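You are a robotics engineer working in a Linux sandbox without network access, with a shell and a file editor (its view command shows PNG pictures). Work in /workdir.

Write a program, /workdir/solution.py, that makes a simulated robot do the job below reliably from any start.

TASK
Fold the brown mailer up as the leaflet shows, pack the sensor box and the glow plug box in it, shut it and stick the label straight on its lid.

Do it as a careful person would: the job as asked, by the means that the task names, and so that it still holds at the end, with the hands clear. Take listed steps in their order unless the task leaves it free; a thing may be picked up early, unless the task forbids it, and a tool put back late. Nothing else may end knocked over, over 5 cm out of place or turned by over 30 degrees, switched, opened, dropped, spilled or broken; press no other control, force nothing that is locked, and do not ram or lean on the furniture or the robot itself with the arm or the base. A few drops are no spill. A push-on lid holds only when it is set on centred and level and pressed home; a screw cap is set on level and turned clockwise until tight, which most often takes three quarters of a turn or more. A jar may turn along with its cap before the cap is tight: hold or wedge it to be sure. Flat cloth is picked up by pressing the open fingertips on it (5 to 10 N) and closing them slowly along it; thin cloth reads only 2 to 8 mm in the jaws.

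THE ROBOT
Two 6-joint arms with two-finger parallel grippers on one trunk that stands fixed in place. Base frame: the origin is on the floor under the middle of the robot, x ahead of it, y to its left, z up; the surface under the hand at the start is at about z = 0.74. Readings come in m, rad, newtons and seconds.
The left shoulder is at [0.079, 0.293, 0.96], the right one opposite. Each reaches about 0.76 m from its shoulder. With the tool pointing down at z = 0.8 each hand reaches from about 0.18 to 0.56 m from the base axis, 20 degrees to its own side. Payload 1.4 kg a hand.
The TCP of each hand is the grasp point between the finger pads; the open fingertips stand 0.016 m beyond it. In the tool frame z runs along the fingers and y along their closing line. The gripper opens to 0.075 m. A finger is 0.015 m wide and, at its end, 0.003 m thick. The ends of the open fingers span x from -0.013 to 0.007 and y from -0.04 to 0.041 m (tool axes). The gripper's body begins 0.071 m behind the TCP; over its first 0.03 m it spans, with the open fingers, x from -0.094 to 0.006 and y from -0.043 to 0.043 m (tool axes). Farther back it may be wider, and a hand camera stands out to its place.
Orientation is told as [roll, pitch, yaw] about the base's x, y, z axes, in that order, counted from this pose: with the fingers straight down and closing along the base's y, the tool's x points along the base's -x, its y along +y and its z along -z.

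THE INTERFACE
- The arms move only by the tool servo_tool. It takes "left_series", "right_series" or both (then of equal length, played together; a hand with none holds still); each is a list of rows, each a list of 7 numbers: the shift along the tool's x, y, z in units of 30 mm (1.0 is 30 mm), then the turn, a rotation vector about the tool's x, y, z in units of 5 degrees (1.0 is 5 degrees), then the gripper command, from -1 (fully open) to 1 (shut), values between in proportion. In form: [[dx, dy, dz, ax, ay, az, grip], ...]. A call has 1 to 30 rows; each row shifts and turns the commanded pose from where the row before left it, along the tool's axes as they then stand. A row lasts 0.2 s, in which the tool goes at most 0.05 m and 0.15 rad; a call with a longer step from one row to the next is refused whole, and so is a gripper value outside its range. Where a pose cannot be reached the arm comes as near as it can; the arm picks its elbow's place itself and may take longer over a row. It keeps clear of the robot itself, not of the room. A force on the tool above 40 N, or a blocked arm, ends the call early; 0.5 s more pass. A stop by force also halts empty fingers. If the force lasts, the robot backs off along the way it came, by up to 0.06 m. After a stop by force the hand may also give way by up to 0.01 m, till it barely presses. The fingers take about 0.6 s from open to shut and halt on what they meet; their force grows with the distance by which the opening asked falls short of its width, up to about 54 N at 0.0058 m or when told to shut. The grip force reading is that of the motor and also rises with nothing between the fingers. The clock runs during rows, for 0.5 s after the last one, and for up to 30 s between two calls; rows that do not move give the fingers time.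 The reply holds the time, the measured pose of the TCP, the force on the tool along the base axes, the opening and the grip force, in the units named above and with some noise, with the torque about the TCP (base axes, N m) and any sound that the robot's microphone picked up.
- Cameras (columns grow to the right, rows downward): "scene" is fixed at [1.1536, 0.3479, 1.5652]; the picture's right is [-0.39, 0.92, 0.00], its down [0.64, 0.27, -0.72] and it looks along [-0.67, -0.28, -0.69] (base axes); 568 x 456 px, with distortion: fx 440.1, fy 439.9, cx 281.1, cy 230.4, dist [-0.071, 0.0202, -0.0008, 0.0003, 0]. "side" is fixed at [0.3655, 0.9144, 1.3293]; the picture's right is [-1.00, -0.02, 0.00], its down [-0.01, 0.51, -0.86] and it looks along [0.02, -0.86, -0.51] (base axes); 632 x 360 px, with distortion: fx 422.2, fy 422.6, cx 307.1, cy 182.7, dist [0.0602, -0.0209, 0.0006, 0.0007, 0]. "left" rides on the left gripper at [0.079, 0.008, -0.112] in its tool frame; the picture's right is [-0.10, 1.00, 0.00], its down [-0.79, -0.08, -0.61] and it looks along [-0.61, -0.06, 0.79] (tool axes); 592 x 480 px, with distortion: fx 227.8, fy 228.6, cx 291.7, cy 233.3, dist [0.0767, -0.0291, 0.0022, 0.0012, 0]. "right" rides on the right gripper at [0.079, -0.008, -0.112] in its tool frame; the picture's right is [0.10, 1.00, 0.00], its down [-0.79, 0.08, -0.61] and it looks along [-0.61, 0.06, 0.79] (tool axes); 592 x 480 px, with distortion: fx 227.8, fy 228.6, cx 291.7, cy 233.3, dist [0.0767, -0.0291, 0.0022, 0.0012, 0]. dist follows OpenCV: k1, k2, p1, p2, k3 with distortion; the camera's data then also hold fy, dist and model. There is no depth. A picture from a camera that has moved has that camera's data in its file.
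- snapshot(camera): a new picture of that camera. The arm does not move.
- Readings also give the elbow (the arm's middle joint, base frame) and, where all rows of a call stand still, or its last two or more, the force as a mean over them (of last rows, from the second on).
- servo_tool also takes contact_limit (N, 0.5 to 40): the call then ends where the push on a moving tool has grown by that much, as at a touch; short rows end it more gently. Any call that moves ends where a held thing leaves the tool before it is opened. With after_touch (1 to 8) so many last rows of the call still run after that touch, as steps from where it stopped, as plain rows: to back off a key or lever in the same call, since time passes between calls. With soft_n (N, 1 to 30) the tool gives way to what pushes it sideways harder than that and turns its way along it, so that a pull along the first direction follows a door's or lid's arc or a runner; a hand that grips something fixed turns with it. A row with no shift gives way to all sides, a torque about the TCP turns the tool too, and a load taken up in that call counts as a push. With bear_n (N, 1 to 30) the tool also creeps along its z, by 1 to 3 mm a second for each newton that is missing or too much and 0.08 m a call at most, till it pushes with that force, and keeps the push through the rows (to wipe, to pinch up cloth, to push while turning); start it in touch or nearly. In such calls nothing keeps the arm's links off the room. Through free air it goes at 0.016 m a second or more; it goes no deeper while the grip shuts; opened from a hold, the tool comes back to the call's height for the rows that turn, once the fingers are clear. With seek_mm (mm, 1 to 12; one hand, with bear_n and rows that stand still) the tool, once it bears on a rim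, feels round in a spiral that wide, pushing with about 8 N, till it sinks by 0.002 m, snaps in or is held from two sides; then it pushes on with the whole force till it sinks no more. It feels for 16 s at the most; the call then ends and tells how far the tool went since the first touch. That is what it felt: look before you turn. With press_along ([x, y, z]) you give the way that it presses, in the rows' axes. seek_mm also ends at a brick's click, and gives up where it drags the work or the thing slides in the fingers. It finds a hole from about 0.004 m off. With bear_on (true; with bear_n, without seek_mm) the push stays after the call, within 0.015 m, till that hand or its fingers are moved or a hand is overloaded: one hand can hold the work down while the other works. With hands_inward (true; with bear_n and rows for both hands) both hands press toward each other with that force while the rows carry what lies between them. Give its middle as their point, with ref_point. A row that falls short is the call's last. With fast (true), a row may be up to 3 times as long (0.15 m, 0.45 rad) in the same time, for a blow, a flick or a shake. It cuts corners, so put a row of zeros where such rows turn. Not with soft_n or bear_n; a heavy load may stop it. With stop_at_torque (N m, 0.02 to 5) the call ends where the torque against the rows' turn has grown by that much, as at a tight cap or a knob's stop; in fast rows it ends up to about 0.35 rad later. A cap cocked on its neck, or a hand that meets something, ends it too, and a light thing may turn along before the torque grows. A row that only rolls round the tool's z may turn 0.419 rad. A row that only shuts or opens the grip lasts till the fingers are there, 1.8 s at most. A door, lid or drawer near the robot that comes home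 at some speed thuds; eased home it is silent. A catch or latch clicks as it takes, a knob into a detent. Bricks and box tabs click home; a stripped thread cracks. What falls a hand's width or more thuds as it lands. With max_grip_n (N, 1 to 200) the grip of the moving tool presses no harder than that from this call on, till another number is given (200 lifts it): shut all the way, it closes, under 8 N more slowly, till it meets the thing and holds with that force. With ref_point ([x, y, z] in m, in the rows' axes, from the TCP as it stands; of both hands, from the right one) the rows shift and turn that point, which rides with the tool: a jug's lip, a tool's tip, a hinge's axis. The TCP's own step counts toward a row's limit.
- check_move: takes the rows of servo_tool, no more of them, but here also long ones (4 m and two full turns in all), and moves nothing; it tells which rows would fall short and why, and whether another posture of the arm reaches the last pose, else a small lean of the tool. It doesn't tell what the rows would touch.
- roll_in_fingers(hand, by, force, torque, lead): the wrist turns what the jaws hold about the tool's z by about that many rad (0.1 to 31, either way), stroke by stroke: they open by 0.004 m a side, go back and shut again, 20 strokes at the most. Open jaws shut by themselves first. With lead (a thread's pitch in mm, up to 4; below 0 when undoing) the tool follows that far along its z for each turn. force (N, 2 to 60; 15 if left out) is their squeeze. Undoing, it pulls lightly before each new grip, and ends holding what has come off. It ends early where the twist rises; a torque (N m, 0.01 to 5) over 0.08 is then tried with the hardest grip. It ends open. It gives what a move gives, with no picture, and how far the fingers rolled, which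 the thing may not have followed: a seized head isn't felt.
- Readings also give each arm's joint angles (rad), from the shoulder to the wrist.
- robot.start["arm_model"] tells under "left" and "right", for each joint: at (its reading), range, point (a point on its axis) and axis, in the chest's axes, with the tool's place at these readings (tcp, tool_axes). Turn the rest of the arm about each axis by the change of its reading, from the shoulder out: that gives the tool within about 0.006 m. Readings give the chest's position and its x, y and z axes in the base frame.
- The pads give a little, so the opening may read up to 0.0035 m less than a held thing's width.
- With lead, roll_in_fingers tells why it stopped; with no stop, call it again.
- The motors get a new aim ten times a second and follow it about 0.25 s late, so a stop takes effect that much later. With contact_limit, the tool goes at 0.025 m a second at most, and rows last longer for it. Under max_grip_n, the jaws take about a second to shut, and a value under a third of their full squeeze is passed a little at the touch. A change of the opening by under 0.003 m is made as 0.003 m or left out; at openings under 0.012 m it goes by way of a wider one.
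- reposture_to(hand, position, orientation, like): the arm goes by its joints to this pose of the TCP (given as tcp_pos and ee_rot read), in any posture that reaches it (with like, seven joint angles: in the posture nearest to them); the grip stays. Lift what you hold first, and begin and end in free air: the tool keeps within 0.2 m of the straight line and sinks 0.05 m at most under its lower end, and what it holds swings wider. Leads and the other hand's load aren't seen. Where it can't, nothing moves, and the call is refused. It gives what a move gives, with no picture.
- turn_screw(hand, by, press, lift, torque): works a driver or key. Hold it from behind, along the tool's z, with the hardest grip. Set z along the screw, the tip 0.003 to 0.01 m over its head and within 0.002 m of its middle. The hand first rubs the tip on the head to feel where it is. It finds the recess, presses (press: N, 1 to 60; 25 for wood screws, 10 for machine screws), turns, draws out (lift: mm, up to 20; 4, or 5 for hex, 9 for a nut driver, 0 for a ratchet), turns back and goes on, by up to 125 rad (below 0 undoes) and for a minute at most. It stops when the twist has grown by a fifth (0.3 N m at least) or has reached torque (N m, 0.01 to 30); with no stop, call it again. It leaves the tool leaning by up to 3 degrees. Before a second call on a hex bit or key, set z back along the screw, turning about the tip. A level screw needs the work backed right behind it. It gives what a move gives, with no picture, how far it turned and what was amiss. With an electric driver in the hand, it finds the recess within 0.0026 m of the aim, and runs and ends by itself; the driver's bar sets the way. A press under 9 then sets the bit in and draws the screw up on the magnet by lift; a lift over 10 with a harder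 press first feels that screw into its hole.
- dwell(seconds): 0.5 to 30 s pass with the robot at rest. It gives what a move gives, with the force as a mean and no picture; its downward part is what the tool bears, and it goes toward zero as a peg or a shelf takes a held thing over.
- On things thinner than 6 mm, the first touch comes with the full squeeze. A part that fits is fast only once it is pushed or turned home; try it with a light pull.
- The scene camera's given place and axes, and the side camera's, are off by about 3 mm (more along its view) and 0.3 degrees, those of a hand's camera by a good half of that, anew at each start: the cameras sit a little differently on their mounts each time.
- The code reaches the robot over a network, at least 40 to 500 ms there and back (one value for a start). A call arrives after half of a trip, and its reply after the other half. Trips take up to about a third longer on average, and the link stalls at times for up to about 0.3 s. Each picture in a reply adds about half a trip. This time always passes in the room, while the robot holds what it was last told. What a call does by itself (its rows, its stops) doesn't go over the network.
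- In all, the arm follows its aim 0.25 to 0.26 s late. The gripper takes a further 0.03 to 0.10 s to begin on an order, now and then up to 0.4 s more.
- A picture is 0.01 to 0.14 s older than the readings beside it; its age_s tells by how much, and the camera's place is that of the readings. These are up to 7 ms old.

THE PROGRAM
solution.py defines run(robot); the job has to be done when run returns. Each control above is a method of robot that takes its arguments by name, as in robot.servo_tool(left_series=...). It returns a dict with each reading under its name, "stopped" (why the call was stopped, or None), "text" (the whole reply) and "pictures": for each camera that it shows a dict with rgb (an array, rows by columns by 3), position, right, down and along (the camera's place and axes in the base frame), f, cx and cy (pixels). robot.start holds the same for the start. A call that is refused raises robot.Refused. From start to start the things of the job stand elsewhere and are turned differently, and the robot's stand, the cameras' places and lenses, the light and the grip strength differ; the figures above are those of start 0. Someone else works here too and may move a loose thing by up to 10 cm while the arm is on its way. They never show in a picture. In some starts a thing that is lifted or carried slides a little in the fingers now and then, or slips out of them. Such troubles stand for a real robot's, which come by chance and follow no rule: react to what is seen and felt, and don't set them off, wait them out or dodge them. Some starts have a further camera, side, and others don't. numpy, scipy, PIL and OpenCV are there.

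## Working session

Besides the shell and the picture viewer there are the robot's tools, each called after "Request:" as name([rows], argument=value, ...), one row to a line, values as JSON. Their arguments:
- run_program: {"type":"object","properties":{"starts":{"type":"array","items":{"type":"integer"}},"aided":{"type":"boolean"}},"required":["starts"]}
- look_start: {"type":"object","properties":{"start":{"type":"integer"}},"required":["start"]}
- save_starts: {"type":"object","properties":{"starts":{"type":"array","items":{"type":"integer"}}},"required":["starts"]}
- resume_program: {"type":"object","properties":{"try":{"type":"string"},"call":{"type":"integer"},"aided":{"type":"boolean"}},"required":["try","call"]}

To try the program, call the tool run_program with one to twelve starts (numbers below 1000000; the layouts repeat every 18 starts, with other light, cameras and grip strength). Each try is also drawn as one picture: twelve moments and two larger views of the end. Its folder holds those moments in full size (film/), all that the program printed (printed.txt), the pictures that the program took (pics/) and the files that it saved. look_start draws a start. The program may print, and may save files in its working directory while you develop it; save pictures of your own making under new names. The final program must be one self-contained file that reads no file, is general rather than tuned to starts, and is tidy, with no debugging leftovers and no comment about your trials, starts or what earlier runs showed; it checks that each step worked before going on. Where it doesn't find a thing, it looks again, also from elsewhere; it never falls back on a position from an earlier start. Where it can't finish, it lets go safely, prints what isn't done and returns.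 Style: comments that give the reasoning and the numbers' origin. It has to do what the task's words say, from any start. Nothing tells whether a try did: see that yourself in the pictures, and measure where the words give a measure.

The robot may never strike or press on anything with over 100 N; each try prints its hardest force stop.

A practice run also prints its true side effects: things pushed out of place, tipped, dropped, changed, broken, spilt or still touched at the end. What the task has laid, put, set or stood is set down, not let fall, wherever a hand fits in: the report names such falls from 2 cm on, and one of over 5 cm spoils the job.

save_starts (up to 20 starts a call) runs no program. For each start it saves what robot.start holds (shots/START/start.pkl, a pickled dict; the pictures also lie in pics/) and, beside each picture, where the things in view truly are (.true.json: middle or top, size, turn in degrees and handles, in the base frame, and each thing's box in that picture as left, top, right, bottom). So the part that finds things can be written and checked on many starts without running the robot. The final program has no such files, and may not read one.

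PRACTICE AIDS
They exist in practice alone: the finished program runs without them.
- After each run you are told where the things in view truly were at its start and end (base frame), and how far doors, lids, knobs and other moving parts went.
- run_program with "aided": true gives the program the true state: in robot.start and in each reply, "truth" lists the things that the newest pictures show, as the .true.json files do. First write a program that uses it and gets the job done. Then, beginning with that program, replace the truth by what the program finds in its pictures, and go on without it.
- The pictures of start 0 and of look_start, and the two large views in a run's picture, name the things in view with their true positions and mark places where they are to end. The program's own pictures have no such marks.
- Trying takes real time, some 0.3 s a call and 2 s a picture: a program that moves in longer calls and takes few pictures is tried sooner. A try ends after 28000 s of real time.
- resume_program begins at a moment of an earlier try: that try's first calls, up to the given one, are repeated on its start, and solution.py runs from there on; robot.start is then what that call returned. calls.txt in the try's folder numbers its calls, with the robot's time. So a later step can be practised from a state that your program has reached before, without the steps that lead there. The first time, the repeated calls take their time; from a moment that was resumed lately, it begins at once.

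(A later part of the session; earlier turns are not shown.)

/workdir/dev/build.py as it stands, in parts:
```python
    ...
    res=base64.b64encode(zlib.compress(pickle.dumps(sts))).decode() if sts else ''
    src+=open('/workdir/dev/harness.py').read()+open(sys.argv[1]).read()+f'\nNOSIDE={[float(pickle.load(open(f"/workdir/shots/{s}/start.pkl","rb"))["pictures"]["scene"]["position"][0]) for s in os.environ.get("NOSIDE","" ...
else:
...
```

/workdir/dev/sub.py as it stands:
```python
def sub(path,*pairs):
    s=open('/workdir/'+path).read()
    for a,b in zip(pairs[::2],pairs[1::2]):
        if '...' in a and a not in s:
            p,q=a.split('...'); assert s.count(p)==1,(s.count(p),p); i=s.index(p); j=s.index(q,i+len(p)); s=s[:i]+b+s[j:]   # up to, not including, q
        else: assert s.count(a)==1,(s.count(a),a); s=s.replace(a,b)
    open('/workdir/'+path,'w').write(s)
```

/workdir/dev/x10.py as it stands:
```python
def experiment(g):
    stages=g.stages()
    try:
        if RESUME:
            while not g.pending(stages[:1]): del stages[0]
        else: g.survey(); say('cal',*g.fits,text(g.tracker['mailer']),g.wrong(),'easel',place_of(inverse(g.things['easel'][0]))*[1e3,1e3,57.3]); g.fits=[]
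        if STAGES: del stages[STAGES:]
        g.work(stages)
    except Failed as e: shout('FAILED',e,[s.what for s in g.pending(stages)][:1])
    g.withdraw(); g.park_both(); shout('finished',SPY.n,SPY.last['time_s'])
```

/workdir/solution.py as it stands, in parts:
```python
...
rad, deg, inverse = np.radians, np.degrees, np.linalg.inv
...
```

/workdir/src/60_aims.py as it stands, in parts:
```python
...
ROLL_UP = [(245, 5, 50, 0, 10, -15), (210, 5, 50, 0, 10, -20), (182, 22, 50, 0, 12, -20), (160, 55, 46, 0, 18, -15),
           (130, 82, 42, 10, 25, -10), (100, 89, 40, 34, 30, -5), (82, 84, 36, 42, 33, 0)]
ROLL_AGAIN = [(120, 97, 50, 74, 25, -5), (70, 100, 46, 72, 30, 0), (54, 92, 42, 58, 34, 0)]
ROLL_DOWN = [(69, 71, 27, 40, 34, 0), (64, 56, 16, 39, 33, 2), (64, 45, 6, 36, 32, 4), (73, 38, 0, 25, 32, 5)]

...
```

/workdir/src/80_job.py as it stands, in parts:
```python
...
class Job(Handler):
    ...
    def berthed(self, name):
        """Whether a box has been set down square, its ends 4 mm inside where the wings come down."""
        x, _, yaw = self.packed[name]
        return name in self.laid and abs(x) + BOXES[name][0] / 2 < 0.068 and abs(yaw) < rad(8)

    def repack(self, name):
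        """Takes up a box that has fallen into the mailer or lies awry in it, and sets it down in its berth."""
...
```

Request:
resume_program(try="080_start149", call=476, aided=true)

```text
start 149: the program ran to its end; ended at 689 s after 41 calls; force stops 0; side effects: po mailer left side is still touched; po mailer left inner is still touched; picture: runs/083_start149/film.png
truly, at the start (base frame, m): brown mailer middle [0.344, 0.004, 0.741], turned -88.0 degrees; sensor box middle [0.43, 0.476, 0.75], turned -87.0 degrees; brown mailer inside top [0.348, 0.004, 0.743], turned -88.0 degrees; glow plug box middle [0.455, 0.292, 0.749], turned 173.0 degrees; label middle [0.396, -0.409, 0.815], turned -106.0 degrees; brown mailer left inner wall middle [0.337, 0.204, 0.741], turned to 0.0 degrees (shut 90.0, open 0.0); brown mailer right outer wall middle [0.348, -0.123, 0.741], turned to -0.0 degrees (shut 90.0, open 0.0); brown mailer right wall top middle [0.349, -0.16, 0.741], turned to 0.0 degrees (shut 90.0, open 0.0); brown mailer left wall top middle [0.338, 0.168, 0.741], turned to 0.0 degrees (shut 90.0, open 0.0); brown mailer right front ear middle [0.261, -0.113, 0.741], turned to -0.0 degrees (shut 90.0, open 0.0); brown mailer right inner wall middle [0.35, -0.196, 0.741], turned to 0.0 degrees (shut 90.0, open 0.0); brown mailer left outer wall middle [0.34, 0.131, 0.741], turned to -0.0 degrees (shut 90.0, open 0.0); brown mailer right back ear middle [0.433, -0.107, 0.741], turned to 0.0 degrees (shut 90.0, open 0.0); brown mailer left front ear middle [0.254, 0.115, 0.741], turned to -0.0 degrees (shut 90.0, open 0.0); brown mailer front wall middle [0.257, 0.001, 0.741], turned to 0.0 degrees (shut 90.0, open 0.0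); brown mailer left back ear middle [0.426, 0.12, 0.741], turned to 0.0 degrees (shut 90.0, open 0.0)
truly, at the end (base frame, m): brown mailer middle [0.424, 0.099, 0.742], turned -100.0 degrees; sensor box middle [0.43, 0.476, 0.75], turned -87.0 degrees; glow plug box middle [0.318, 0.507, 0.749], turned -90.0 degrees; label middle [0.396, -0.409, 0.815], turned -106.0 degrees; brown mailer left wall top middle [0.44, 0.188, 0.809], turned to 82.3 degrees (shut 90.0, open 0.0); brown mailer left inner wall middle [0.44, 0.185, 0.776], turned to 98.1 degrees (shut 90.0, open 0.0); brown mailer left outer wall middle [0.441, 0.191, 0.775], turned to 89.7 degrees (shut 90.0, open 0.0); brown mailer left front ear middle [0.41, 0.194, 0.774], turned to 89.5 degrees (shut 90.0, open 0.0); brown mailer left back ear middle [0.471, 0.182, 0.774], turned to 89.5 degrees (shut 90.0, open 0.0); brown mailer right wall top middle [0.408, 0.011, 0.809], turned to 83.0 degrees (shut 90.0, open 0.0); brown mailer right front ear middle [0.378, 0.016, 0.774], turned to 89.5 degrees (shut 90.0, open 0.0); brown mailer right inner wall middle [0.408, 0.014, 0.776], turned to 96.3 degrees (shut 90.0, open 0.0); brown mailer right outer wall middle [0.407, 0.007, 0.775], turned to 89.6 degrees (shut 90.0, open 0.0); brown mailer left lid wing middle [0.502, 0.194, 0.861], turned to 1.2 degrees (shut 90.0, open 0.0); brown mailer right lid wing middle [0.464, -0.017, 0.861], turned to -1.1 degrees (shut 90.0, open 0.0); brown mailer front wall middle [0.37, 0.109, 0.775], turned to 89.1 degrees (shut 90.0, open 0.0)
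truly, parts that move: brown mailer left inner wall turns from 90 (shut) to 0 (open) degrees: 0 at the start, 0 to 98.6 on the way, 98.1 at the end; brown mailer right outer wall turns from 90 (shut) to 0 (open) degrees: -0 at the start, -0 to 90.4 on the way, 89.6 at the end; brown mailer right wall top turns from 90 (shut) to 0 (open) degrees: 0 at the start, -0.1 to 98.1 on the way, 83 at the end; brown mailer left wall top turns from 90 (shut) to 0 (open) degrees: 0 at the start, 0 to 82.3 on the way, 82.3 at the end; brown mailer right front ear turns from 90 (shut) to 0 (open) degrees: -0 at the start, -0 to 90.1 on the way, 89.5 at the end; brown mailer right inner wall turns from 90 (shut) to 0 (open) degrees: 0 at the start, 0 to 105 on the way, 96.3 at the end; brown mailer left outer wall turns from 90 (shut) to 0 (open) degrees: -0 at the start, -0 to 90.4 on the way, 89.7 at the end; brown mailer right back ear turns from 90 (shut) to 0 (open) degrees: 0 at the start, 0 to 90.1 on the way, 89.5 at the end
== rolling the right wall
[501 t=675] rolled  r off[-5.4 -1.5 2.8] F[0.7 -0.8 -2.6] w8.9/24.7 | (424,99,-100) front=90 back=88 tuck=10 LFE=90 LBE=90 LO=90 L
[503 t=678] pinched 47.6  w8.9/17.5 |
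[505] !!  heard: click, click
[513 t=687] look 0.96 lid=-4 RO=90 RT=92 RI=94  !RT=92(83)
[517 t=687] look 0.95 RFE=90 RBE=90 RT=82 RI=97
```

```bash
cd /workdir && cat > tmp/e.py <<'E'
import sys; sys.path.insert(0,'/workdir/dev')
from sub import sub
sub('src/60_aims.py','(82, 84, 36, 42, 33, 0)','(83, 83, 36, 42, 33, 0)','(69, 71, 27, 40, 34, 0)','(70, 70, 27, 40, 34, 0)')
sub('src/80_job.py','abs(yaw) < rad(8)\n\n    def repack','abs(yaw) < rad(12)\n\n    def repack')
E
python3 tmp/e.py; NOSIDE="142" python3 dev/build.py dev/x10.py && tail -c 60 solution.py
```

```text
resume []
Y.n,SPY.last['time_s'])

NOSIDE=[1.0433]
STAGES=0
RESUME=''
```

Request:
run_program(starts=[129,142,147,148,150,151,153,155,156,159,172,176], aided=true)

```text
start 129: the program ran to its end; ended at 1601 s after 1019 calls; force stops 0; side effects: none; picture: runs/084_start129/film.png
truly, at the start (base frame, m): brown mailer middle [0.439, 0.108, 0.741], turned -64.0 degrees; sensor box middle [0.507, 0.553, 0.75], turned 140.0 degrees; brown mailer inside top [0.443, 0.11, 0.743], turned -64.0 degrees; glow plug box middle [0.398, 0.463, 0.749], turned 75.0 degrees; label middle [0.38, -0.268, 0.815], turned -92.0 degrees; brown mailer left inner wall middle [0.352, 0.288, 0.741], turned to 0.0 degrees (shut 90.0, open 0.0); brown mailer front wall middle [0.361, 0.07, 0.741], turned to 0.0 degrees (shut 90.0, open 0.0); brown mailer left wall top middle [0.367, 0.256, 0.741], turned to 0.0 degrees (shut 90.0, open 0.0); brown mailer right front ear middle [0.411, -0.032, 0.741], turned to -0.0 degrees (shut 90.0, open 0.0); brown mailer left outer wall middle [0.384, 0.222, 0.741], turned to -0.0 degrees (shut 90.0, open 0.0); brown mailer left front ear middle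 [0.312, 0.173, 0.741], turned to -0.0 degrees (shut 90.0, open 0.0); brown mailer left back ear middle [0.467, 0.248, 0.741], turned to 0.0 degrees (shut 90.0, open 0.0); brown mailer right outer wall middle [0.495, -0.006, 0.741], turned to -0.0 degrees (shut 90.0, open 0.0); brown mailer right wall top middle [0.511, -0.039, 0.741], turned to 0.0 degrees (shut 90.0, open 0.0); brown mailer left lid wing middle [0.548, 0.28, 0.741], turned to 0.0 degrees (shut 90.0, open 0.0); brown mailer right inner wall middle [0.527, -0.072, 0.741], turned to 0.0 degrees (shut 90.0, open 0.0)
truly, at the end (base frame, m): brown mailer middle [0.376, 0.013, 0.741], turned -80.0 degrees; label middle [0.379, -0.01, 0.808], turned -79.0 degrees; label feeder middle [0.423, -0.269, 0.777], turned -92.0 degrees; brown mailer left wall top middle [0.361, 0.102, 0.809], turned to 82.8 degrees (shut 90.0, open 0.0); brown mailer left outer wall middle [0.36, 0.105, 0.775], turned to 89.6 degrees (shut 90.0, open 0.0); brown mailer left inner wall middle [0.362, 0.098, 0.776], turned to 96.5 degrees (shut 90.0, open 0.0); brown mailer left lid wing middle [0.364, 0.092, 0.782], turned to 95.3 degrees (shut 90.0, open 0.0); brown mailer right wall top middle [0.392, -0.076, 0.809], turned to 82.9 degrees (shut 90.0, open 0.0); brown mailer right outer wall middle [0.392, -0.079, 0.775], turned to 89.6 degrees (shut 90.0, open 0.0); brown mailer right inner wall middle [0.391, -0.072, 0.776], turned to 96.5 degrees (shut 90.0, open 0.0); brown mailer right lid wing middle [0.391, -0.065, 0.782], turned to 96.6 degrees (shut 90.0, open 0.0); brown mailer lid middle [0.377, 0.013, 0.806], turned to 91.4 degrees (shut 90.0, open 0.0); brown mailer front wall middle [0.323, 0.004, 0.775], turned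 to 89.3 degrees (shut 90.0, open 0.0); brown mailer tuck flap middle [0.326, 0.004, 0.774], turned to 88.2 degrees (shut 90.0, open 0.0); brown mailer back wall middle [0.429, 0.022, 0.775], turned to 91.1 degrees (shut 90.0, open 0.0)
truly, parts that move: brown mailer left inner wall turns from 90 (shut) to 0 (open) degrees: 0 at the start, 0 to 108.4 on the way, 96.5 at the end; brown mailer front wall turns from 90 (shut) to 0 (open) degrees: 0 at the start, 0 to 146.9 on the way, 89.3 at the end; brown mailer left wall top turns from 90 (shut) to 0 (open) degrees: 0 at the start, -0.3 to 93.5 on the way, 82.8 at the end; brown mailer right front ear turns from 90 (shut) to 0 (open) degrees: -0 at the start, -27.9 to 146.5 on the way, 89.5 at the end; brown mailer left outer wall turns from 90 (shut) to 0 (open) degrees: -0 at the start, -0.1 to 90.4 on the way, 89.6 at the end; brown mailer left front ear turns from 90 (shut) to 0 (open) degrees: -0 at the start, -27.9 to 144.1 on the way, 89.5 at the end; brown mailer left back ear turns from 90 (shut) to 0 (open) degrees: 0 at the start, -23.5 to 141.9 on the way, 89.5 at the end; brown mailer right outer wall turns from 90 (shut) to 0 (open) degrees: -0 at the start, -0 to 90.4 on the way, 89.6 at the end
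label on lid None
label on lid [24.  -0.6  1.8]
finished 1019 1600.9

start 142: the program ran to its end; ended at 1130 s after 860 calls; force stops 0; side effects: none; picture: runs/084_start142/film.png
truly, at the start (base frame, m): brown mailer middle [0.392, -0.004, 0.741], turned -55.0 degrees; sensor box middle [0.559, 0.31, 0.75], turned 61.0 degrees; brown mailer inside top [0.395, -0.001, 0.743], turned -55.0 degrees; glow plug box middle [0.42, 0.286, 0.749], turned -31.0 degrees; label middle [0.317, -0.408, 0.815], turned -119.0 degrees; brown mailer front wall middle [0.32, -0.053, 0.741], turned to 0.0 degrees (shut 90.0, open 0.0); brown mailer right front ear middle [0.386, -0.146, 0.741], turned to -0.0 degrees (shut 90.0, open 0.0); brown mailer right outer wall middle [0.464, -0.108, 0.741], turned to -0.0 degrees (shut 90.0, open 0.0); brown mailer left front ear middle [0.256, 0.041, 0.741], turned to -0.0 degrees (shut 90.0, open 0.0); brown mailer right wall top middle [0.485, -0.138, 0.741], turned to 0.0 degrees (shut 90.0, open 0.0); brown mailer right inner wall middle [0.506, -0.168, 0.741], turned to 0.0 degrees (shut 90.0, open 0.0); brown mailer left outer wall middle [0.319, 0.101, 0.741], turned to -0.0 degrees (shut 90.0, open 0.0); brown mailer back wall middle [0.464, 0.046, 0.741], turned to -0.0 degrees (shut 90.0, open 0.0); brown mailer right back ear middle [0.527, -0.048, 0.741], turned to 0.0 degrees (shut 90.0, open 0.0); brown mailer left wall top middle [0.298, 0.131, 0.741], turned to 0.0 degrees (shut 90.0, open 0.0); label feeder middle [0.355, -0.429, 0.777], turned -119.0 degrees
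truly, at the end (base frame, m): brown mailer middle [0.367, 0.041, 0.741], turned -62.0 degrees; sensor box middle [0.387, 0.049, 0.753], turned -62.0 degrees; brown mailer inside top [0.371, 0.043, 0.743], turned -62.0 degrees; glow plug box middle [0.343, 0.029, 0.752], turned -62.0 degrees; label middle [0.377, 0.029, 0.808], turned -61.0 degrees; label feeder middle [0.355, -0.429, 0.777], turned -119.0 degrees; brown mailer left wall top middle [0.326, 0.121, 0.809], turned to 81.5 degrees (shut 90.0, open 0.0); brown mailer left back ear middle [0.352, 0.134, 0.773], turned to 89.5 degrees (shut 90.0, open 0.0); brown mailer left outer wall middle [0.324, 0.124, 0.775], turned to 89.6 degrees (shut 90.0, open 0.0); brown mailer left inner wall middle [0.327, 0.118, 0.777], turned to 97.8 degrees (shut 90.0, open 0.0); brown mailer left lid wing middle [0.333, 0.111, 0.782], turned to 98.3 degrees (shut 90.0, open 0.0); brown mailer left front ear middle [0.299, 0.107, 0.774], turned to 89.5 degrees (shut 90.0, open 0.0); brown mailer lid middle [0.368, 0.041, 0.806], turned to 91.5 degrees (shut 90.0, open 0.0); brown mailer right front ear middle [0.382, -0.053, 0.774], turned to 89.5 degrees (shut 90.0, open 0.0); brown mailer back wall middle [0.415, 0.066, 0.775], turned to 91.0 degrees (shut 90.0, open 0.0); brown mailer right wall top middle [0.409, -0.039, 0.809], turned to 83.6 degrees (shut 90.0, open 0.0)
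truly, parts that move: brown mailer front wall turns from 90 (shut) to 0 (open) degrees: 0 at the start, 0 to 148.6 on the way, 89.3 at the end; brown mailer right front ear turns from 90 (shut) to 0 (open) degrees: -0 at the start, -34.5 to 146.6 on the way, 89.5 at the end; brown mailer right outer wall turns from 90 (shut) to 0 (open) degrees: -0 at the start, -0.1 to 90.4 on the way, 89.6 at the end; brown mailer left front ear turns from 90 (shut) to 0 (open) degrees: -0 at the start, -34.5 to 146.1 on the way, 89.5 at the end; brown mailer right wall top turns from 90 (shut) to 0 (open) degrees: 0 at the start, -0.3 to 99.4 on the way, 83.6 at the end; brown mailer right inner wall turns from 90 (shut) to 0 (open) degrees: 0 at the start, 0 to 99.2 on the way, 95.8 at the end; brown mailer left outer wall turns from 90 (shut) to 0 (open) degrees: -0 at the start, -0 to 90.4 on the way, 89.6 at the end; brown mailer back wall turns from 90 (shut) to 0 (open) degrees: -0 at the start, -0 to 147 on the way, 91 at the end
NO SIDE
label on lid None
label on lid [15.   2.   1.8]
finished 860 1130.4

start 147: the program ran to its end; ended at 1365 s after 975 calls; force stops 0; side effects: none; picture: runs/084_start147/film.png
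truly, at the start (base frame, m): brown mailer middle [0.439, 0.108, 0.741], turned -64.0 degrees; sensor box middle [0.507, 0.553, 0.75], turned 140.0 degrees; brown mailer inside top [0.443, 0.11, 0.743], turned -64.0 degrees; glow plug box middle [0.398, 0.463, 0.749], turned 75.0 degrees; label middle [0.38, -0.268, 0.815], turned -92.0 degrees; label feeder middle [0.423, -0.27, 0.777], turned -92.0 degrees; brown mailer left inner wall middle [0.352, 0.288, 0.741], turned to 0.0 degrees (shut 90.0, open 0.0); brown mailer left wall top middle [0.368, 0.255, 0.741], turned to 0.0 degrees (shut 90.0, open 0.0); brown mailer left front ear middle [0.312, 0.173, 0.741], turned to -0.0 degrees (shut 90.0, open 0.0); brown mailer left outer wall middle [0.384, 0.222, 0.741], turned to -0.0 degrees (shut 90.0, open 0.0); brown mailer left back ear middle [0.467, 0.248, 0.741], turned to 0.0 degrees (shut 90.0, open 0.0); brown mailer front wall middle [0.361, 0.07, 0.741], turned to 0.0 degrees (shut 90.0, open 0.0); brown mailer left lid wing middle [0.548, 0.28, 0.741], turned to 0.0 degrees (shut 90.0, open 0.0); brown mailer back wall middle [0.518, 0.146, 0.741], turned to -0.0 degrees (shut 90.0, open 0.0); brown mailer right front ear middle [0.411, -0.032, 0.741], turned to -0.0 degrees (shut 90.0, open 0.0); brown mailer right inner wall middle [0.527, -0.072, 0.741], turned to 0.0 degrees (shut 90.0, open 0.0)
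truly, at the end (base frame, m): label middle [0.395, -0.007, 0.808], turned -77.0 degrees; label feeder middle [0.423, -0.27, 0.777], turned -92.0 degrees; brown mailer left wall top middle [0.369, 0.1, 0.809], turned to 82.7 degrees (shut 90.0, open 0.0); brown mailer left outer wall middle [0.368, 0.103, 0.775], turned to 89.6 degrees (shut 90.0, open 0.0); brown mailer left inner wall middle [0.37, 0.096, 0.776], turned to 96.7 degrees (shut 90.0, open 0.0); brown mailer left lid wing middle [0.373, 0.089, 0.782], turned to 97.3 degrees (shut 90.0, open 0.0); brown mailer right wall top middle [0.404, -0.077, 0.809], turned to 85.1 degrees (shut 90.0, open 0.0); brown mailer right outer wall middle [0.405, -0.08, 0.775], turned to 89.6 degrees (shut 90.0, open 0.0); brown mailer right inner wall middle [0.403, -0.073, 0.776], turned to 94.2 degrees (shut 90.0, open 0.0); brown mailer right lid wing middle [0.403, -0.066, 0.782], turned to 96.6 degrees (shut 90.0, open 0.0); brown mailer lid middle [0.387, 0.011, 0.806], turned to 91.4 degrees (shut 90.0, open 0.0); brown mailer front wall middle [0.333, 0.001, 0.775], turned to 89.3 degrees (shut 90.0, open 0.0); brown mailer tuck flap middle [0.336, 0.001, 0.774], turned to 88.2 degrees (shut 90.0, open 0.0); brown mailer back wall middle [0.439, 0.022, 0.775], turned to 91.1 degrees (shut 90.0, open 0.0)
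truly, parts that move: brown mailer left inner wall turns from 90 (shut) to 0 (open) degrees: 0 at the start, 0 to 99.1 on the way, 96.7 at the end; brown mailer left wall top turns from 90 (shut) to 0 (open) degrees: 0 at the start, -0.2 to 93.9 on the way, 82.7 at the end; brown mailer left front ear turns from 90 (shut) to 0 (open) degrees: -0 at the start, -51.9 to 144 on the way, 89.5 at the end; brown mailer left outer wall turns from 90 (shut) to 0 (open) degrees: -0 at the start, -0 to 90.4 on the way, 89.6 at the end; brown mailer left back ear turns from 90 (shut) to 0 (open) degrees: 0 at the start, -25.6 to 139.9 on the way, 89.5 at the end; brown mailer front wall turns from 90 (shut) to 0 (open) degrees: 0 at the start, 0 to 153.1 on the way, 89.3 at the end; brown mailer left lid wing turns from 90 (shut) to 0 (open) degrees: 0 at the start, 0 to 163.7 on the way, 97.3 at the end; brown mailer back wall turns from 90 (shut) to 0 (open) degrees: -0 at the start, -0 to 145.7 on the way, 91.1 at the end
label on lid None
label on lid [19.   4.6  2.3]
finished 975 1364.5

start 148: the program ran to its end; ended at 1058 s after 876 calls; force stops 0; side effects: none; picture: runs/084_start148/film.png
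truly, at the start (base frame, m): brown mailer middle [0.407, 0.008, 0.741], turned -65.0 degrees; sensor box middle [0.34, 0.43, 0.75], turned -40.0 degrees; brown mailer inside top [0.41, 0.01, 0.743], turned -65.0 degrees; glow plug box middle [0.443, 0.278, 0.749], turned -174.0 degrees; label middle [0.366, -0.357, 0.815], turned -97.0 degrees; brown mailer left wall top middle [0.338, 0.157, 0.741], turned to 0.0 degrees (shut 90.0, open 0.0); brown mailer left inner wall middle [0.323, 0.19, 0.741], turned to 0.0 degrees (shut 90.0, open 0.0); brown mailer left outer wall middle [0.353, 0.123, 0.741], turned to -0.0 degrees (shut 90.0, open 0.0); label feeder middle [0.409, -0.362, 0.777], turned -97.0 degrees; brown mailer left back ear middle [0.437, 0.148, 0.741], turned to 0.0 degrees (shut 90.0, open 0.0); brown mailer left front ear middle [0.281, 0.075, 0.741], turned to -0.0 degrees (shut 90.0, open 0.0); brown mailer left lid wing middle [0.519, 0.178, 0.741], turned to 0.0 degrees (shut 90.0, open 0.0); brown mailer back wall middle [0.486, 0.045, 0.741], turned to -0.0 degrees (shut 90.0, open 0.0); brown mailer front wall middle [0.327, -0.028, 0.741], turned to 0.0 degrees (shut 90.0, open 0.0); brown mailer lid middle [0.564, 0.081, 0.741], turned to -0.0 degrees (shut 90.0, open 0.0); brown mailer tuck flap middle [0.639, 0.116, 0.741], turned to -0.0 degrees (shut 90.0, open 0.0)
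truly, at the end (base frame, m): label middle [0.375, 0.035, 0.808], turned -48.0 degrees; label feeder middle [0.409, -0.362, 0.777], turned -96.0 degrees; brown mailer left wall top middle [0.3, 0.114, 0.809], turned to 81.6 degrees (shut 90.0, open 0.0); brown mailer left outer wall middle [0.298, 0.117, 0.775], turned to 89.6 degrees (shut 90.0, open 0.0); brown mailer left lid wing middle [0.308, 0.108, 0.782], turned to 95.0 degrees (shut 90.0, open 0.0); brown mailer left inner wall middle [0.303, 0.112, 0.777], turned to 97.7 degrees (shut 90.0, open 0.0); brown mailer back wall middle [0.4, 0.083, 0.775], turned to 91.1 degrees (shut 90.0, open 0.0); brown mailer lid middle [0.361, 0.048, 0.806], turned to 91.5 degrees (shut 90.0, open 0.0); brown mailer right front ear middle [0.398, -0.04, 0.774], turned to 89.5 degrees (shut 90.0, open 0.0); brown mailer right wall top middle [0.421, -0.02, 0.809], turned to 83.1 degrees (shut 90.0, open 0.0); brown mailer right outer wall middle [0.423, -0.022, 0.775], turned to 89.6 degrees (shut 90.0, open 0.0); brown mailer right inner wall middle [0.418, -0.017, 0.776], turned to 96.2 degrees (shut 90.0, open 0.0); brown mailer tuck flap middle [0.322, 0.013, 0.774], turned to 88.1 degrees (shut 90.0, open 0.0); brown mailer right lid wing middle [0.415, -0.011, 0.782], turned to 95.1 degrees (shut 90.0, open 0.0); brown mailer front wall middle [0.32, 0.011, 0.775], turned to 89.3 degrees (shut 90.0, open 0.0)
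truly, parts that move: brown mailer left wall top turns from 90 (shut) to 0 (open) degrees: 0 at the start, -0.3 to 92.6 on the way, 81.6 at the end; brown mailer left inner wall turns from 90 (shut) to 0 (open) degrees: 0 at the start, 0 to 106.1 on the way, 97.7 at the end; brown mailer left outer wall turns from 90 (shut) to 0 (open) degrees: -0 at the start, -0.1 to 90.4 on the way, 89.6 at the end; brown mailer left back ear turns from 90 (shut) to 0 (open) degrees: 0 at the start, -22.3 to 141.5 on the way, 89.5 at the end; brown mailer left front ear turns from 90 (shut) to 0 (open) degrees: -0 at the start, -28.6 to 143.6 on the way, 89.5 at the end; brown mailer left lid wing turns from 90 (shut) to 0 (open) degrees: 0 at the start, 0 to 160.1 on the way, 95 at the end; brown mailer back wall turns from 90 (shut) to 0 (open) degrees: -0 at the start, -0.1 to 144.5 on the way, 91.1 at the end; brown mailer front wall turns from 90 (shut) to 0 (open) degrees: 0 at the start, 0 to 147.3 on the way, 89.3 at the end
label on lid None
label on lid [18.4  2.  -0.7]
finished 876 1058.3

start 150: the program ran to its end; ended at 1272 s after 981 calls; force stops 0; side effects: none; picture: runs/084_start150/film.png
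truly, at the start (base frame, m): brown mailer middle [0.544, 0.076, 0.741], turned 35.0 degrees; sensor box middle [0.696, 0.415, 0.75], turned 102.0 degrees; brown mailer inside top [0.542, 0.08, 0.743], turned 35.0 degrees; glow plug box middle [0.434, 0.455, 0.749], turned -153.0 degrees; label middle [0.419, -0.304, 0.815], turned -55.0 degrees; brown mailer left inner wall middle [0.381, -0.04, 0.741], turned to 0.0 degrees (shut 90.0, open 0.0); brown mailer left wall top middle [0.411, -0.019, 0.741], turned to 0.0 degrees (shut 90.0, open 0.0); brown mailer left outer wall middle [0.441, 0.003, 0.741], turned to -0.0 degrees (shut 90.0, open 0.0); brown mailer left back ear middle [0.402, 0.081, 0.741], turned to 0.0 degrees (shut 90.0, open 0.0); brown mailer left front ear middle [0.501, -0.06, 0.741], turned to -0.0 degrees (shut 90.0, open 0.0); brown mailer tuck flap middle [0.396, 0.285, 0.741], turned to -0.0 degrees (shut 90.0, open 0.0); label feeder middle [0.454, -0.279, 0.777], turned -55.0 degrees; brown mailer left lid wing middle [0.357, 0.156, 0.741], turned to 0.0 degrees (shut 90.0, open 0.0); brown mailer lid middle [0.444, 0.218, 0.741], turned to -0.0 degrees (shut 90.0, open 0.0); brown mailer back wall middle [0.494, 0.148, 0.741], turned to -0.0 degrees (shut 90.0, open 0.0); brown mailer front wall middle [0.595, 0.005, 0.741], turned to 0.0 degrees (shut 90.0, open 0.0)
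truly, at the end (base frame, m): brown mailer middle [0.356, 0.043, 0.741], turned -33.0 degrees; label middle [0.371, 0.034, 0.808], turned -33.0 degrees; label feeder middle [0.454, -0.28, 0.777], turned -55.0 degrees; brown mailer left wall top middle [0.281, 0.092, 0.809], turned to 83.9 degrees (shut 90.0, open 0.0); brown mailer left outer wall middle [0.278, 0.094, 0.775], turned to 89.6 degrees (shut 90.0, open 0.0); brown mailer left lid wing middle [0.291, 0.087, 0.782], turned to 97.1 degrees (shut 90.0, open 0.0); brown mailer left inner wall middle [0.284, 0.09, 0.776], turned to 95.5 degrees (shut 90.0, open 0.0); brown mailer back wall middle [0.385, 0.088, 0.775], turned to 91.0 degrees (shut 90.0, open 0.0); brown mailer lid middle [0.357, 0.043, 0.806], turned to 91.5 degrees (shut 90.0, open 0.0); brown mailer right front ear middle [0.416, -0.031, 0.774], turned to 89.5 degrees (shut 90.0, open 0.0); brown mailer front wall middle [0.327, -0.003, 0.775], turned to 89.3 degrees (shut 90.0, open 0.0); brown mailer tuck flap middle [0.329, 0.0, 0.774], turned to 88.1 degrees (shut 90.0, open 0.0); brown mailer right wall top middle [0.432, -0.006, 0.809], turned to 82.1 degrees (shut 90.0, open 0.0); brown mailer right lid wing middle [0.424, 0.001, 0.782], turned to 94.8 degrees (shut 90.0, open 0.0); brown mailer right outer wall middle [0.435, -0.008, 0.775], turned to 89.6 degrees (shut 90.0, open 0.0); brown mailer right inner wall middle [0.429, -0.004, 0.776], turned to 97.3 degrees (shut 90.0, open 0.0)
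truly, parts that move: brown mailer left inner wall turns from 90 (shut) to 0 (open) degrees: 0 at the start, -0.1 to 110.3 on the way, 95.5 at the end; brown mailer left wall top turns from 90 (shut) to 0 (open) degrees: 0 at the start, -0.2 to 96.5 on the way, 83.9 at the end; brown mailer left outer wall turns from 90 (shut) to 0 (open) degrees: -0 at the start, -0.2 to 90.4 on the way, 89.6 at the end; brown mailer left back ear turns from 90 (shut) to 0 (open) degrees: 0 at the start, -26.9 to 142 on the way, 89.5 at the end; brown mailer left front ear turns from 90 (shut) to 0 (open) degrees: -0 at the start, -30.8 to 145.4 on the way, 89.5 at the end; brown mailer tuck flap turns from 90 (shut) to 0 (open) degrees: -0 at the start, -0 to 115.1 on the way, 88.1 at the end; brown mailer left lid wing turns from 90 (shut) to 0 (open) degrees: 0 at the start, 0 to 163.4 on the way, 97.1 at the end; brown mailer lid turns from 90 (shut) to 0 (open) degrees: -0 at the start, -19.7 to 91.5 on the way, 91.5 at the end
label on lid None
label on lid [17.6 -1.2  0. ]
finished 981 1271.4

start 151: the program ran to its end; ended at 1425 s after 986 calls; force stops 0; side effects: none; picture: runs/084_start151/film.png
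truly, at the start (base frame, m): brown mailer middle [0.376, 0.196, 0.741], turned -132.0 degrees; sensor box middle [0.447, 0.45, 0.75], turned -117.0 degrees; brown mailer inside top [0.379, 0.193, 0.743], turned -132.0 degrees; glow plug box middle [0.27, 0.425, 0.749], turned -67.0 degrees; label middle [0.455, -0.189, 0.815], turned -115.0 degrees; brown mailer right inner wall middle [0.243, 0.046, 0.741], turned to 0.0 degrees (shut 90.0, open 0.0); brown mailer right wall top middle [0.267, 0.073, 0.741], turned to 0.0 degrees (shut 90.0, open 0.0); brown mailer right outer wall middle [0.292, 0.101, 0.741], turned to -0.0 degrees (shut 90.0, open 0.0); brown mailer front wall middle [0.311, 0.254, 0.741], turned to 0.0 degrees (shut 90.0, open 0.0); brown mailer right back ear middle [0.365, 0.053, 0.741], turned to 0.0 degrees (shut 90.0, open 0.0); brown mailer right front ear middle [0.236, 0.168, 0.741], turned to -0.0 degrees (shut 90.0, open 0.0); brown mailer left front ear middle [0.388, 0.338, 0.741], turned to -0.0 degrees (shut 90.0, open 0.0); brown mailer right lid wing middle [0.434, 0.0, 0.741], turned to 0.0 degrees (shut 90.0, open 0.0); brown mailer left outer wall middle [0.461, 0.29, 0.741], turned to -0.0 degrees (shut 90.0, open 0.0); brown mailer back wall middle [0.442, 0.137, 0.741], turned to -0.0 degrees (shut 90.0, open 0.0); brown mailer left wall top middle [0.485, 0.318, 0.741], turned to 0.0 degrees (shut 90.0, open 0.0)
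truly, at the end (base frame, m): label middle [0.355, -0.041, 0.808], turned -85.0 degrees; brown mailer right wall top middle [0.352, -0.111, 0.809], turned to 82.6 degrees (shut 90.0, open 0.0); brown mailer right outer wall middle [0.353, -0.114, 0.775], turned to 89.6 degrees (shut 90.0, open 0.0); brown mailer right inner wall middle [0.352, -0.107, 0.776], turned to 96.8 degrees (shut 90.0, open 0.0); label feeder middle [0.494, -0.207, 0.777], turned -115.0 degrees; brown mailer right lid wing middle [0.353, -0.1, 0.782], turned to 96.1 degrees (shut 90.0, open 0.0); brown mailer left wall top middle [0.339, 0.069, 0.809], turned to 85.2 degrees (shut 90.0, open 0.0); brown mailer left outer wall middle [0.339, 0.072, 0.775], turned to 89.6 degrees (shut 90.0, open 0.0); brown mailer left inner wall middle [0.34, 0.065, 0.776], turned to 94.2 degrees (shut 90.0, open 0.0); brown mailer left lid wing middle [0.342, 0.057, 0.782], turned to 97.9 degrees (shut 90.0, open 0.0); brown mailer lid middle [0.346, -0.021, 0.806], turned to 91.5 degrees (shut 90.0, open 0.0); brown mailer front wall middle [0.292, -0.025, 0.775], turned to 89.3 degrees (shut 90.0, open 0.0); brown mailer tuck flap middle [0.295, -0.025, 0.774], turned to 88.1 degrees (shut 90.0, open 0.0); brown mailer back wall middle [0.399, -0.017, 0.775], turned to 91.1 degrees (shut 90.0, open 0.0)
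truly, parts that move: brown mailer right inner wall turns from 90 (shut) to 0 (open) degrees: 0 at the start, -0.3 to 106.8 on the way, 96.8 at the end; brown mailer right wall top turns from 90 (shut) to 0 (open) degrees: 0 at the start, -0.3 to 98.2 on the way, 82.6 at the end; brown mailer right outer wall turns from 90 (shut) to 0 (open) degrees: -0 at the start, -0 to 90.4 on the way, 89.6 at the end; brown mailer front wall turns from 90 (shut) to 0 (open) degrees: 0 at the start, 0 to 147.4 on the way, 89.3 at the end; brown mailer right back ear turns from 90 (shut) to 0 (open) degrees: 0 at the start, -27.9 to 140.3 on the way, 89.5 at the end; brown mailer right front ear turns from 90 (shut) to 0 (open) degrees: -0 at the start, -29 to 149.7 on the way, 89.5 at the end; brown mailer left front ear turns from 90 (shut) to 0 (open) degrees: -0 at the start, -29 to 146 on the way, 89.5 at the end; brown mailer right lid wing turns from 90 (shut) to 0 (open) degrees: 0 at the start, -9.5 to 161.6 on the way, 96.1 at the end
label on lid None
label on lid [20.4  8.   0.7]
finished 986 1424.9

start 153: the program ran to its end; ended at 1805 s after 1386 calls; force stops 0; side effects: none; picture: runs/084_start153/film.png
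truly, at the start (base frame, m): brown mailer middle [0.319, 0.133, 0.741], turned 150.0 degrees; sensor box middle [0.363, 0.41, 0.75], turned 86.0 degrees; brown mailer inside top [0.317, 0.13, 0.743], turned 150.0 degrees; glow plug box middle [0.433, 0.286, 0.749], turned 165.0 degrees; label middle [0.516, -0.295, 0.815], turned -128.0 degrees; brown mailer lid middle [0.231, -0.016, 0.741], turned to -0.0 degrees (shut 90.0, open 0.0); brown mailer back wall middle [0.275, 0.057, 0.741], turned to -0.0 degrees (shut 90.0, open 0.0); brown mailer left lid wing middle [0.323, -0.07, 0.741], turned to 0.0 degrees (shut 90.0, open 0.0); brown mailer left back ear middle [0.373, 0.001, 0.741], turned to 0.0 degrees (shut 90.0, open 0.0); brown mailer tuck flap middle [0.189, -0.087, 0.741], turned to -0.0 degrees (shut 90.0, open 0.0); brown mailer right lid wing middle [0.139, 0.038, 0.741], turned to -0.0 degrees (shut 90.0, open 0.0); brown mailer right back ear middle [0.177, 0.117, 0.741], turned to -0.0 degrees (shut 90.0, open 0.0); brown mailer left outer wall middle [0.428, 0.069, 0.741], turned to -0.0 degrees (shut 90.0, open 0.0); brown mailer right front ear middle [0.265, 0.265, 0.741], turned to -0.0 degrees (shut 90.0, open 0.0); brown mailer left wall top middle [0.46, 0.05, 0.741], turned to 0.0 degrees (shut 90.0, open 0.0); brown mailer front wall middle [0.363, 0.208, 0.741], turned to -0.0 degrees (shut 90.0, open 0.0)
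truly, at the end (base frame, m): label middle [0.474, -0.298, 0.773], turned -128.0 degrees; brown mailer right wall top middle [0.332, -0.111, 0.809], turned to 83.2 degrees (shut 90.0, open 0.0); brown mailer right outer wall middle [0.332, -0.115, 0.775], turned to 89.6 degrees (shut 90.0, open 0.0); brown mailer right inner wall middle [0.333, -0.108, 0.776], turned to 96.1 degrees (shut 90.0, open 0.0); brown mailer right lid wing middle [0.335, -0.101, 0.782], turned to 95.7 degrees (shut 90.0, open 0.0); brown mailer left wall top middle [0.357, 0.067, 0.809], turned to 84.7 degrees (shut 90.0, open 0.0); label feeder middle [0.55, -0.321, 0.777], turned -128.0 degrees; brown mailer left outer wall middle [0.358, 0.071, 0.775], turned to 89.6 degrees (shut 90.0, open 0.0); brown mailer left inner wall middle [0.357, 0.064, 0.776], turned to 94.6 degrees (shut 90.0, open 0.0); brown mailer left lid wing middle [0.357, 0.056, 0.782], turned to 97.7 degrees (shut 90.0, open 0.0); brown mailer lid middle [0.345, -0.022, 0.806], turned to 91.3 degrees (shut 90.0, open 0.0); brown mailer back wall middle [0.398, -0.03, 0.775], turned to 91.1 degrees (shut 90.0, open 0.0); brown mailer tuck flap middle [0.294, -0.015, 0.774], turned to 88.3 degrees (shut 90.0, open 0.0); brown mailer front wall middle [0.291, -0.014, 0.775], turned to 89.3 degrees (shut 90.0, open 0.0)
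truly, parts that move: brown mailer lid turns from 90 (shut) to 0 (open) degrees: -0 at the start, -22.6 to 91.5 on the way, 91.3 at the end; brown mailer back wall turns from 90 (shut) to 0 (open) degrees: -0 at the start, -0 to 147.5 on the way, 91.1 at the end; brown mailer left lid wing turns from 90 (shut) to 0 (open) degrees: 0 at the start, 0 to 164.1 on the way, 97.7 at the end; brown mailer left back ear turns from 90 (shut) to 0 (open) degrees: 0 at the start, -29.6 to 141.6 on the way, 89.5 at the end; brown mailer tuck flap turns from 90 (shut) to 0 (open) degrees: -0 at the start, -0.1 to 115 on the way, 88.3 at the end; brown mailer right lid wing turns from 90 (shut) to 0 (open) degrees: -0 at the start, -6.3 to 161.4 on the way, 95.7 at the end; brown mailer right back ear turns from 90 (shut) to 0 (open) degrees: -0 at the start, -14.4 to 141.4 on the way, 89.5 at the end; brown mailer left outer wall turns from 90 (shut) to 0 (open) degrees: -0 at the start, -0.2 to 90.4 on the way, 89.6 at the end
label on lid None
label on lid None
label on lid None
label on lid None
label on lid None
label on lid None
FAILED laying the label straight on the lid did not succeed ['laying the label straight on the lid']
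finished 1386 1804.4

start 155: the program ran to its end; ended at 1331 s after 984 calls; force stops 1, the hardest at 40 N; side effects: none; picture: runs/084_start155/film.png
truly, at the start (base frame, m): brown mailer middle [0.445, 0.05, 0.741], turned 165.0 degrees; sensor box middle [0.4, 0.471, 0.75], turned 146.0 degrees; brown mailer inside top [0.444, 0.046, 0.743], turned 165.0 degrees; glow plug box middle [0.451, 0.336, 0.749], turned -86.0 degrees; label middle [0.321, -0.332, 0.815], turned -101.0 degrees; label feeder middle [0.363, -0.341, 0.777], turned -101.0 degrees; brown mailer right front ear middle [0.357, 0.162, 0.741], turned to -0.0 degrees (shut 90.0, open 0.0); brown mailer right wall top middle [0.287, 0.091, 0.741], turned to 0.0 degrees (shut 90.0, open 0.0); brown mailer right inner wall middle [0.252, 0.101, 0.741], turned to 0.0 degrees (shut 90.0, open 0.0); brown mailer right outer wall middle [0.322, 0.082, 0.741], turned to -0.0 degrees (shut 90.0, open 0.0); brown mailer front wall middle [0.467, 0.134, 0.741], turned to 0.0 degrees (shut 90.0, open 0.0); brown mailer tuck flap middle [0.38, -0.198, 0.741], turned to -0.0 degrees (shut 90.0, open 0.0); brown mailer right back ear middle [0.313, -0.005, 0.741], turned to 0.0 degrees (shut 90.0, open 0.0); brown mailer lid middle [0.401, -0.118, 0.741], turned to -0.0 degrees (shut 90.0, open 0.0); brown mailer back wall middle [0.423, -0.035, 0.741], turned to -0.0 degrees (shut 90.0, open 0.0); brown mailer left front ear middle [0.577, 0.104, 0.741], turned to -0.0 degrees (shut 90.0, open 0.0)
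truly, at the end (base frame, m): brown mailer middle [0.384, 0.018, 0.741], turned -77.0 degrees; label middle [0.393, 0.001, 0.808], turned -75.0 degrees; label feeder middle [0.363, -0.34, 0.777], turned -101.0 degrees; brown mailer left wall top middle [0.364, 0.106, 0.809], turned to 78.6 degrees (shut 90.0, open 0.0); brown mailer left outer wall middle [0.363, 0.109, 0.775], turned to 89.7 degrees (shut 90.0, open 0.0); brown mailer left inner wall middle [0.364, 0.103, 0.777], turned to 100.7 degrees (shut 90.0, open 0.0); brown mailer left lid wing middle [0.368, 0.097, 0.782], turned to 95.1 degrees (shut 90.0, open 0.0); brown mailer right wall top middle [0.405, -0.069, 0.809], turned to 82.4 degrees (shut 90.0, open 0.0); brown mailer right outer wall middle [0.405, -0.073, 0.775], turned to 89.6 degrees (shut 90.0, open 0.0); brown mailer right inner wall middle [0.404, -0.066, 0.776], turned to 96.9 degrees (shut 90.0, open 0.0); brown mailer right lid wing middle [0.404, -0.058, 0.782], turned to 97.0 degrees (shut 90.0, open 0.0); brown mailer lid middle [0.384, 0.018, 0.806], turned to 91.5 degrees (shut 90.0, open 0.0); brown mailer front wall middle [0.331, 0.006, 0.775], turned to 89.3 degrees (shut 90.0, open 0.0); brown mailer tuck flap middle [0.334, 0.007, 0.774], turned to 88.1 degrees (shut 90.0, open 0.0); brown mailer back wall middle [0.436, 0.031, 0.775], turned to 91.0 degrees (shut 90.0, open 0.0)
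truly, parts that move: brown mailer right front ear turns from 90 (shut) to 0 (open) degrees: -0 at the start, -39.8 to 146.7 on the way, 89.5 at the end; brown mailer right wall top turns from 90 (shut) to 0 (open) degrees: 0 at the start, -0.5 to 98.1 on the way, 82.4 at the end; brown mailer right inner wall turns from 90 (shut) to 0 (open) degrees: 0 at the start, -0.2 to 109.9 on the way, 96.9 at the end; brown mailer right outer wall turns from 90 (shut) to 0 (open) degrees: -0 at the start, -0.4 to 90.4 on the way, 89.6 at the end; brown mailer front wall turns from 90 (shut) to 0 (open) degrees: 0 at the start, 0 to 149.8 on the way, 89.3 at the end; brown mailer tuck flap turns from 90 (shut) to 0 (open) degrees: -0 at the start, -0.2 to 115.1 on the way, 88.1 at the end; brown mailer right back ear turns from 90 (shut) to 0 (open) degrees: 0 at the start, -20.9 to 138.6 on the way, 89.5 at the end; brown mailer lid turns from 90 (shut) to 0 (open) degrees: -0 at the start, -17.5 to 91.5 on the way, 91.5 at the end
label on lid None
label on lid [19.   4.   1.6]
finished 984 1330.7

start 156: the program ran to its end; ended at 1449 s after 993 calls; force stops 1, the hardest at 51 N; side effects: none; picture: runs/084_start156/film.png
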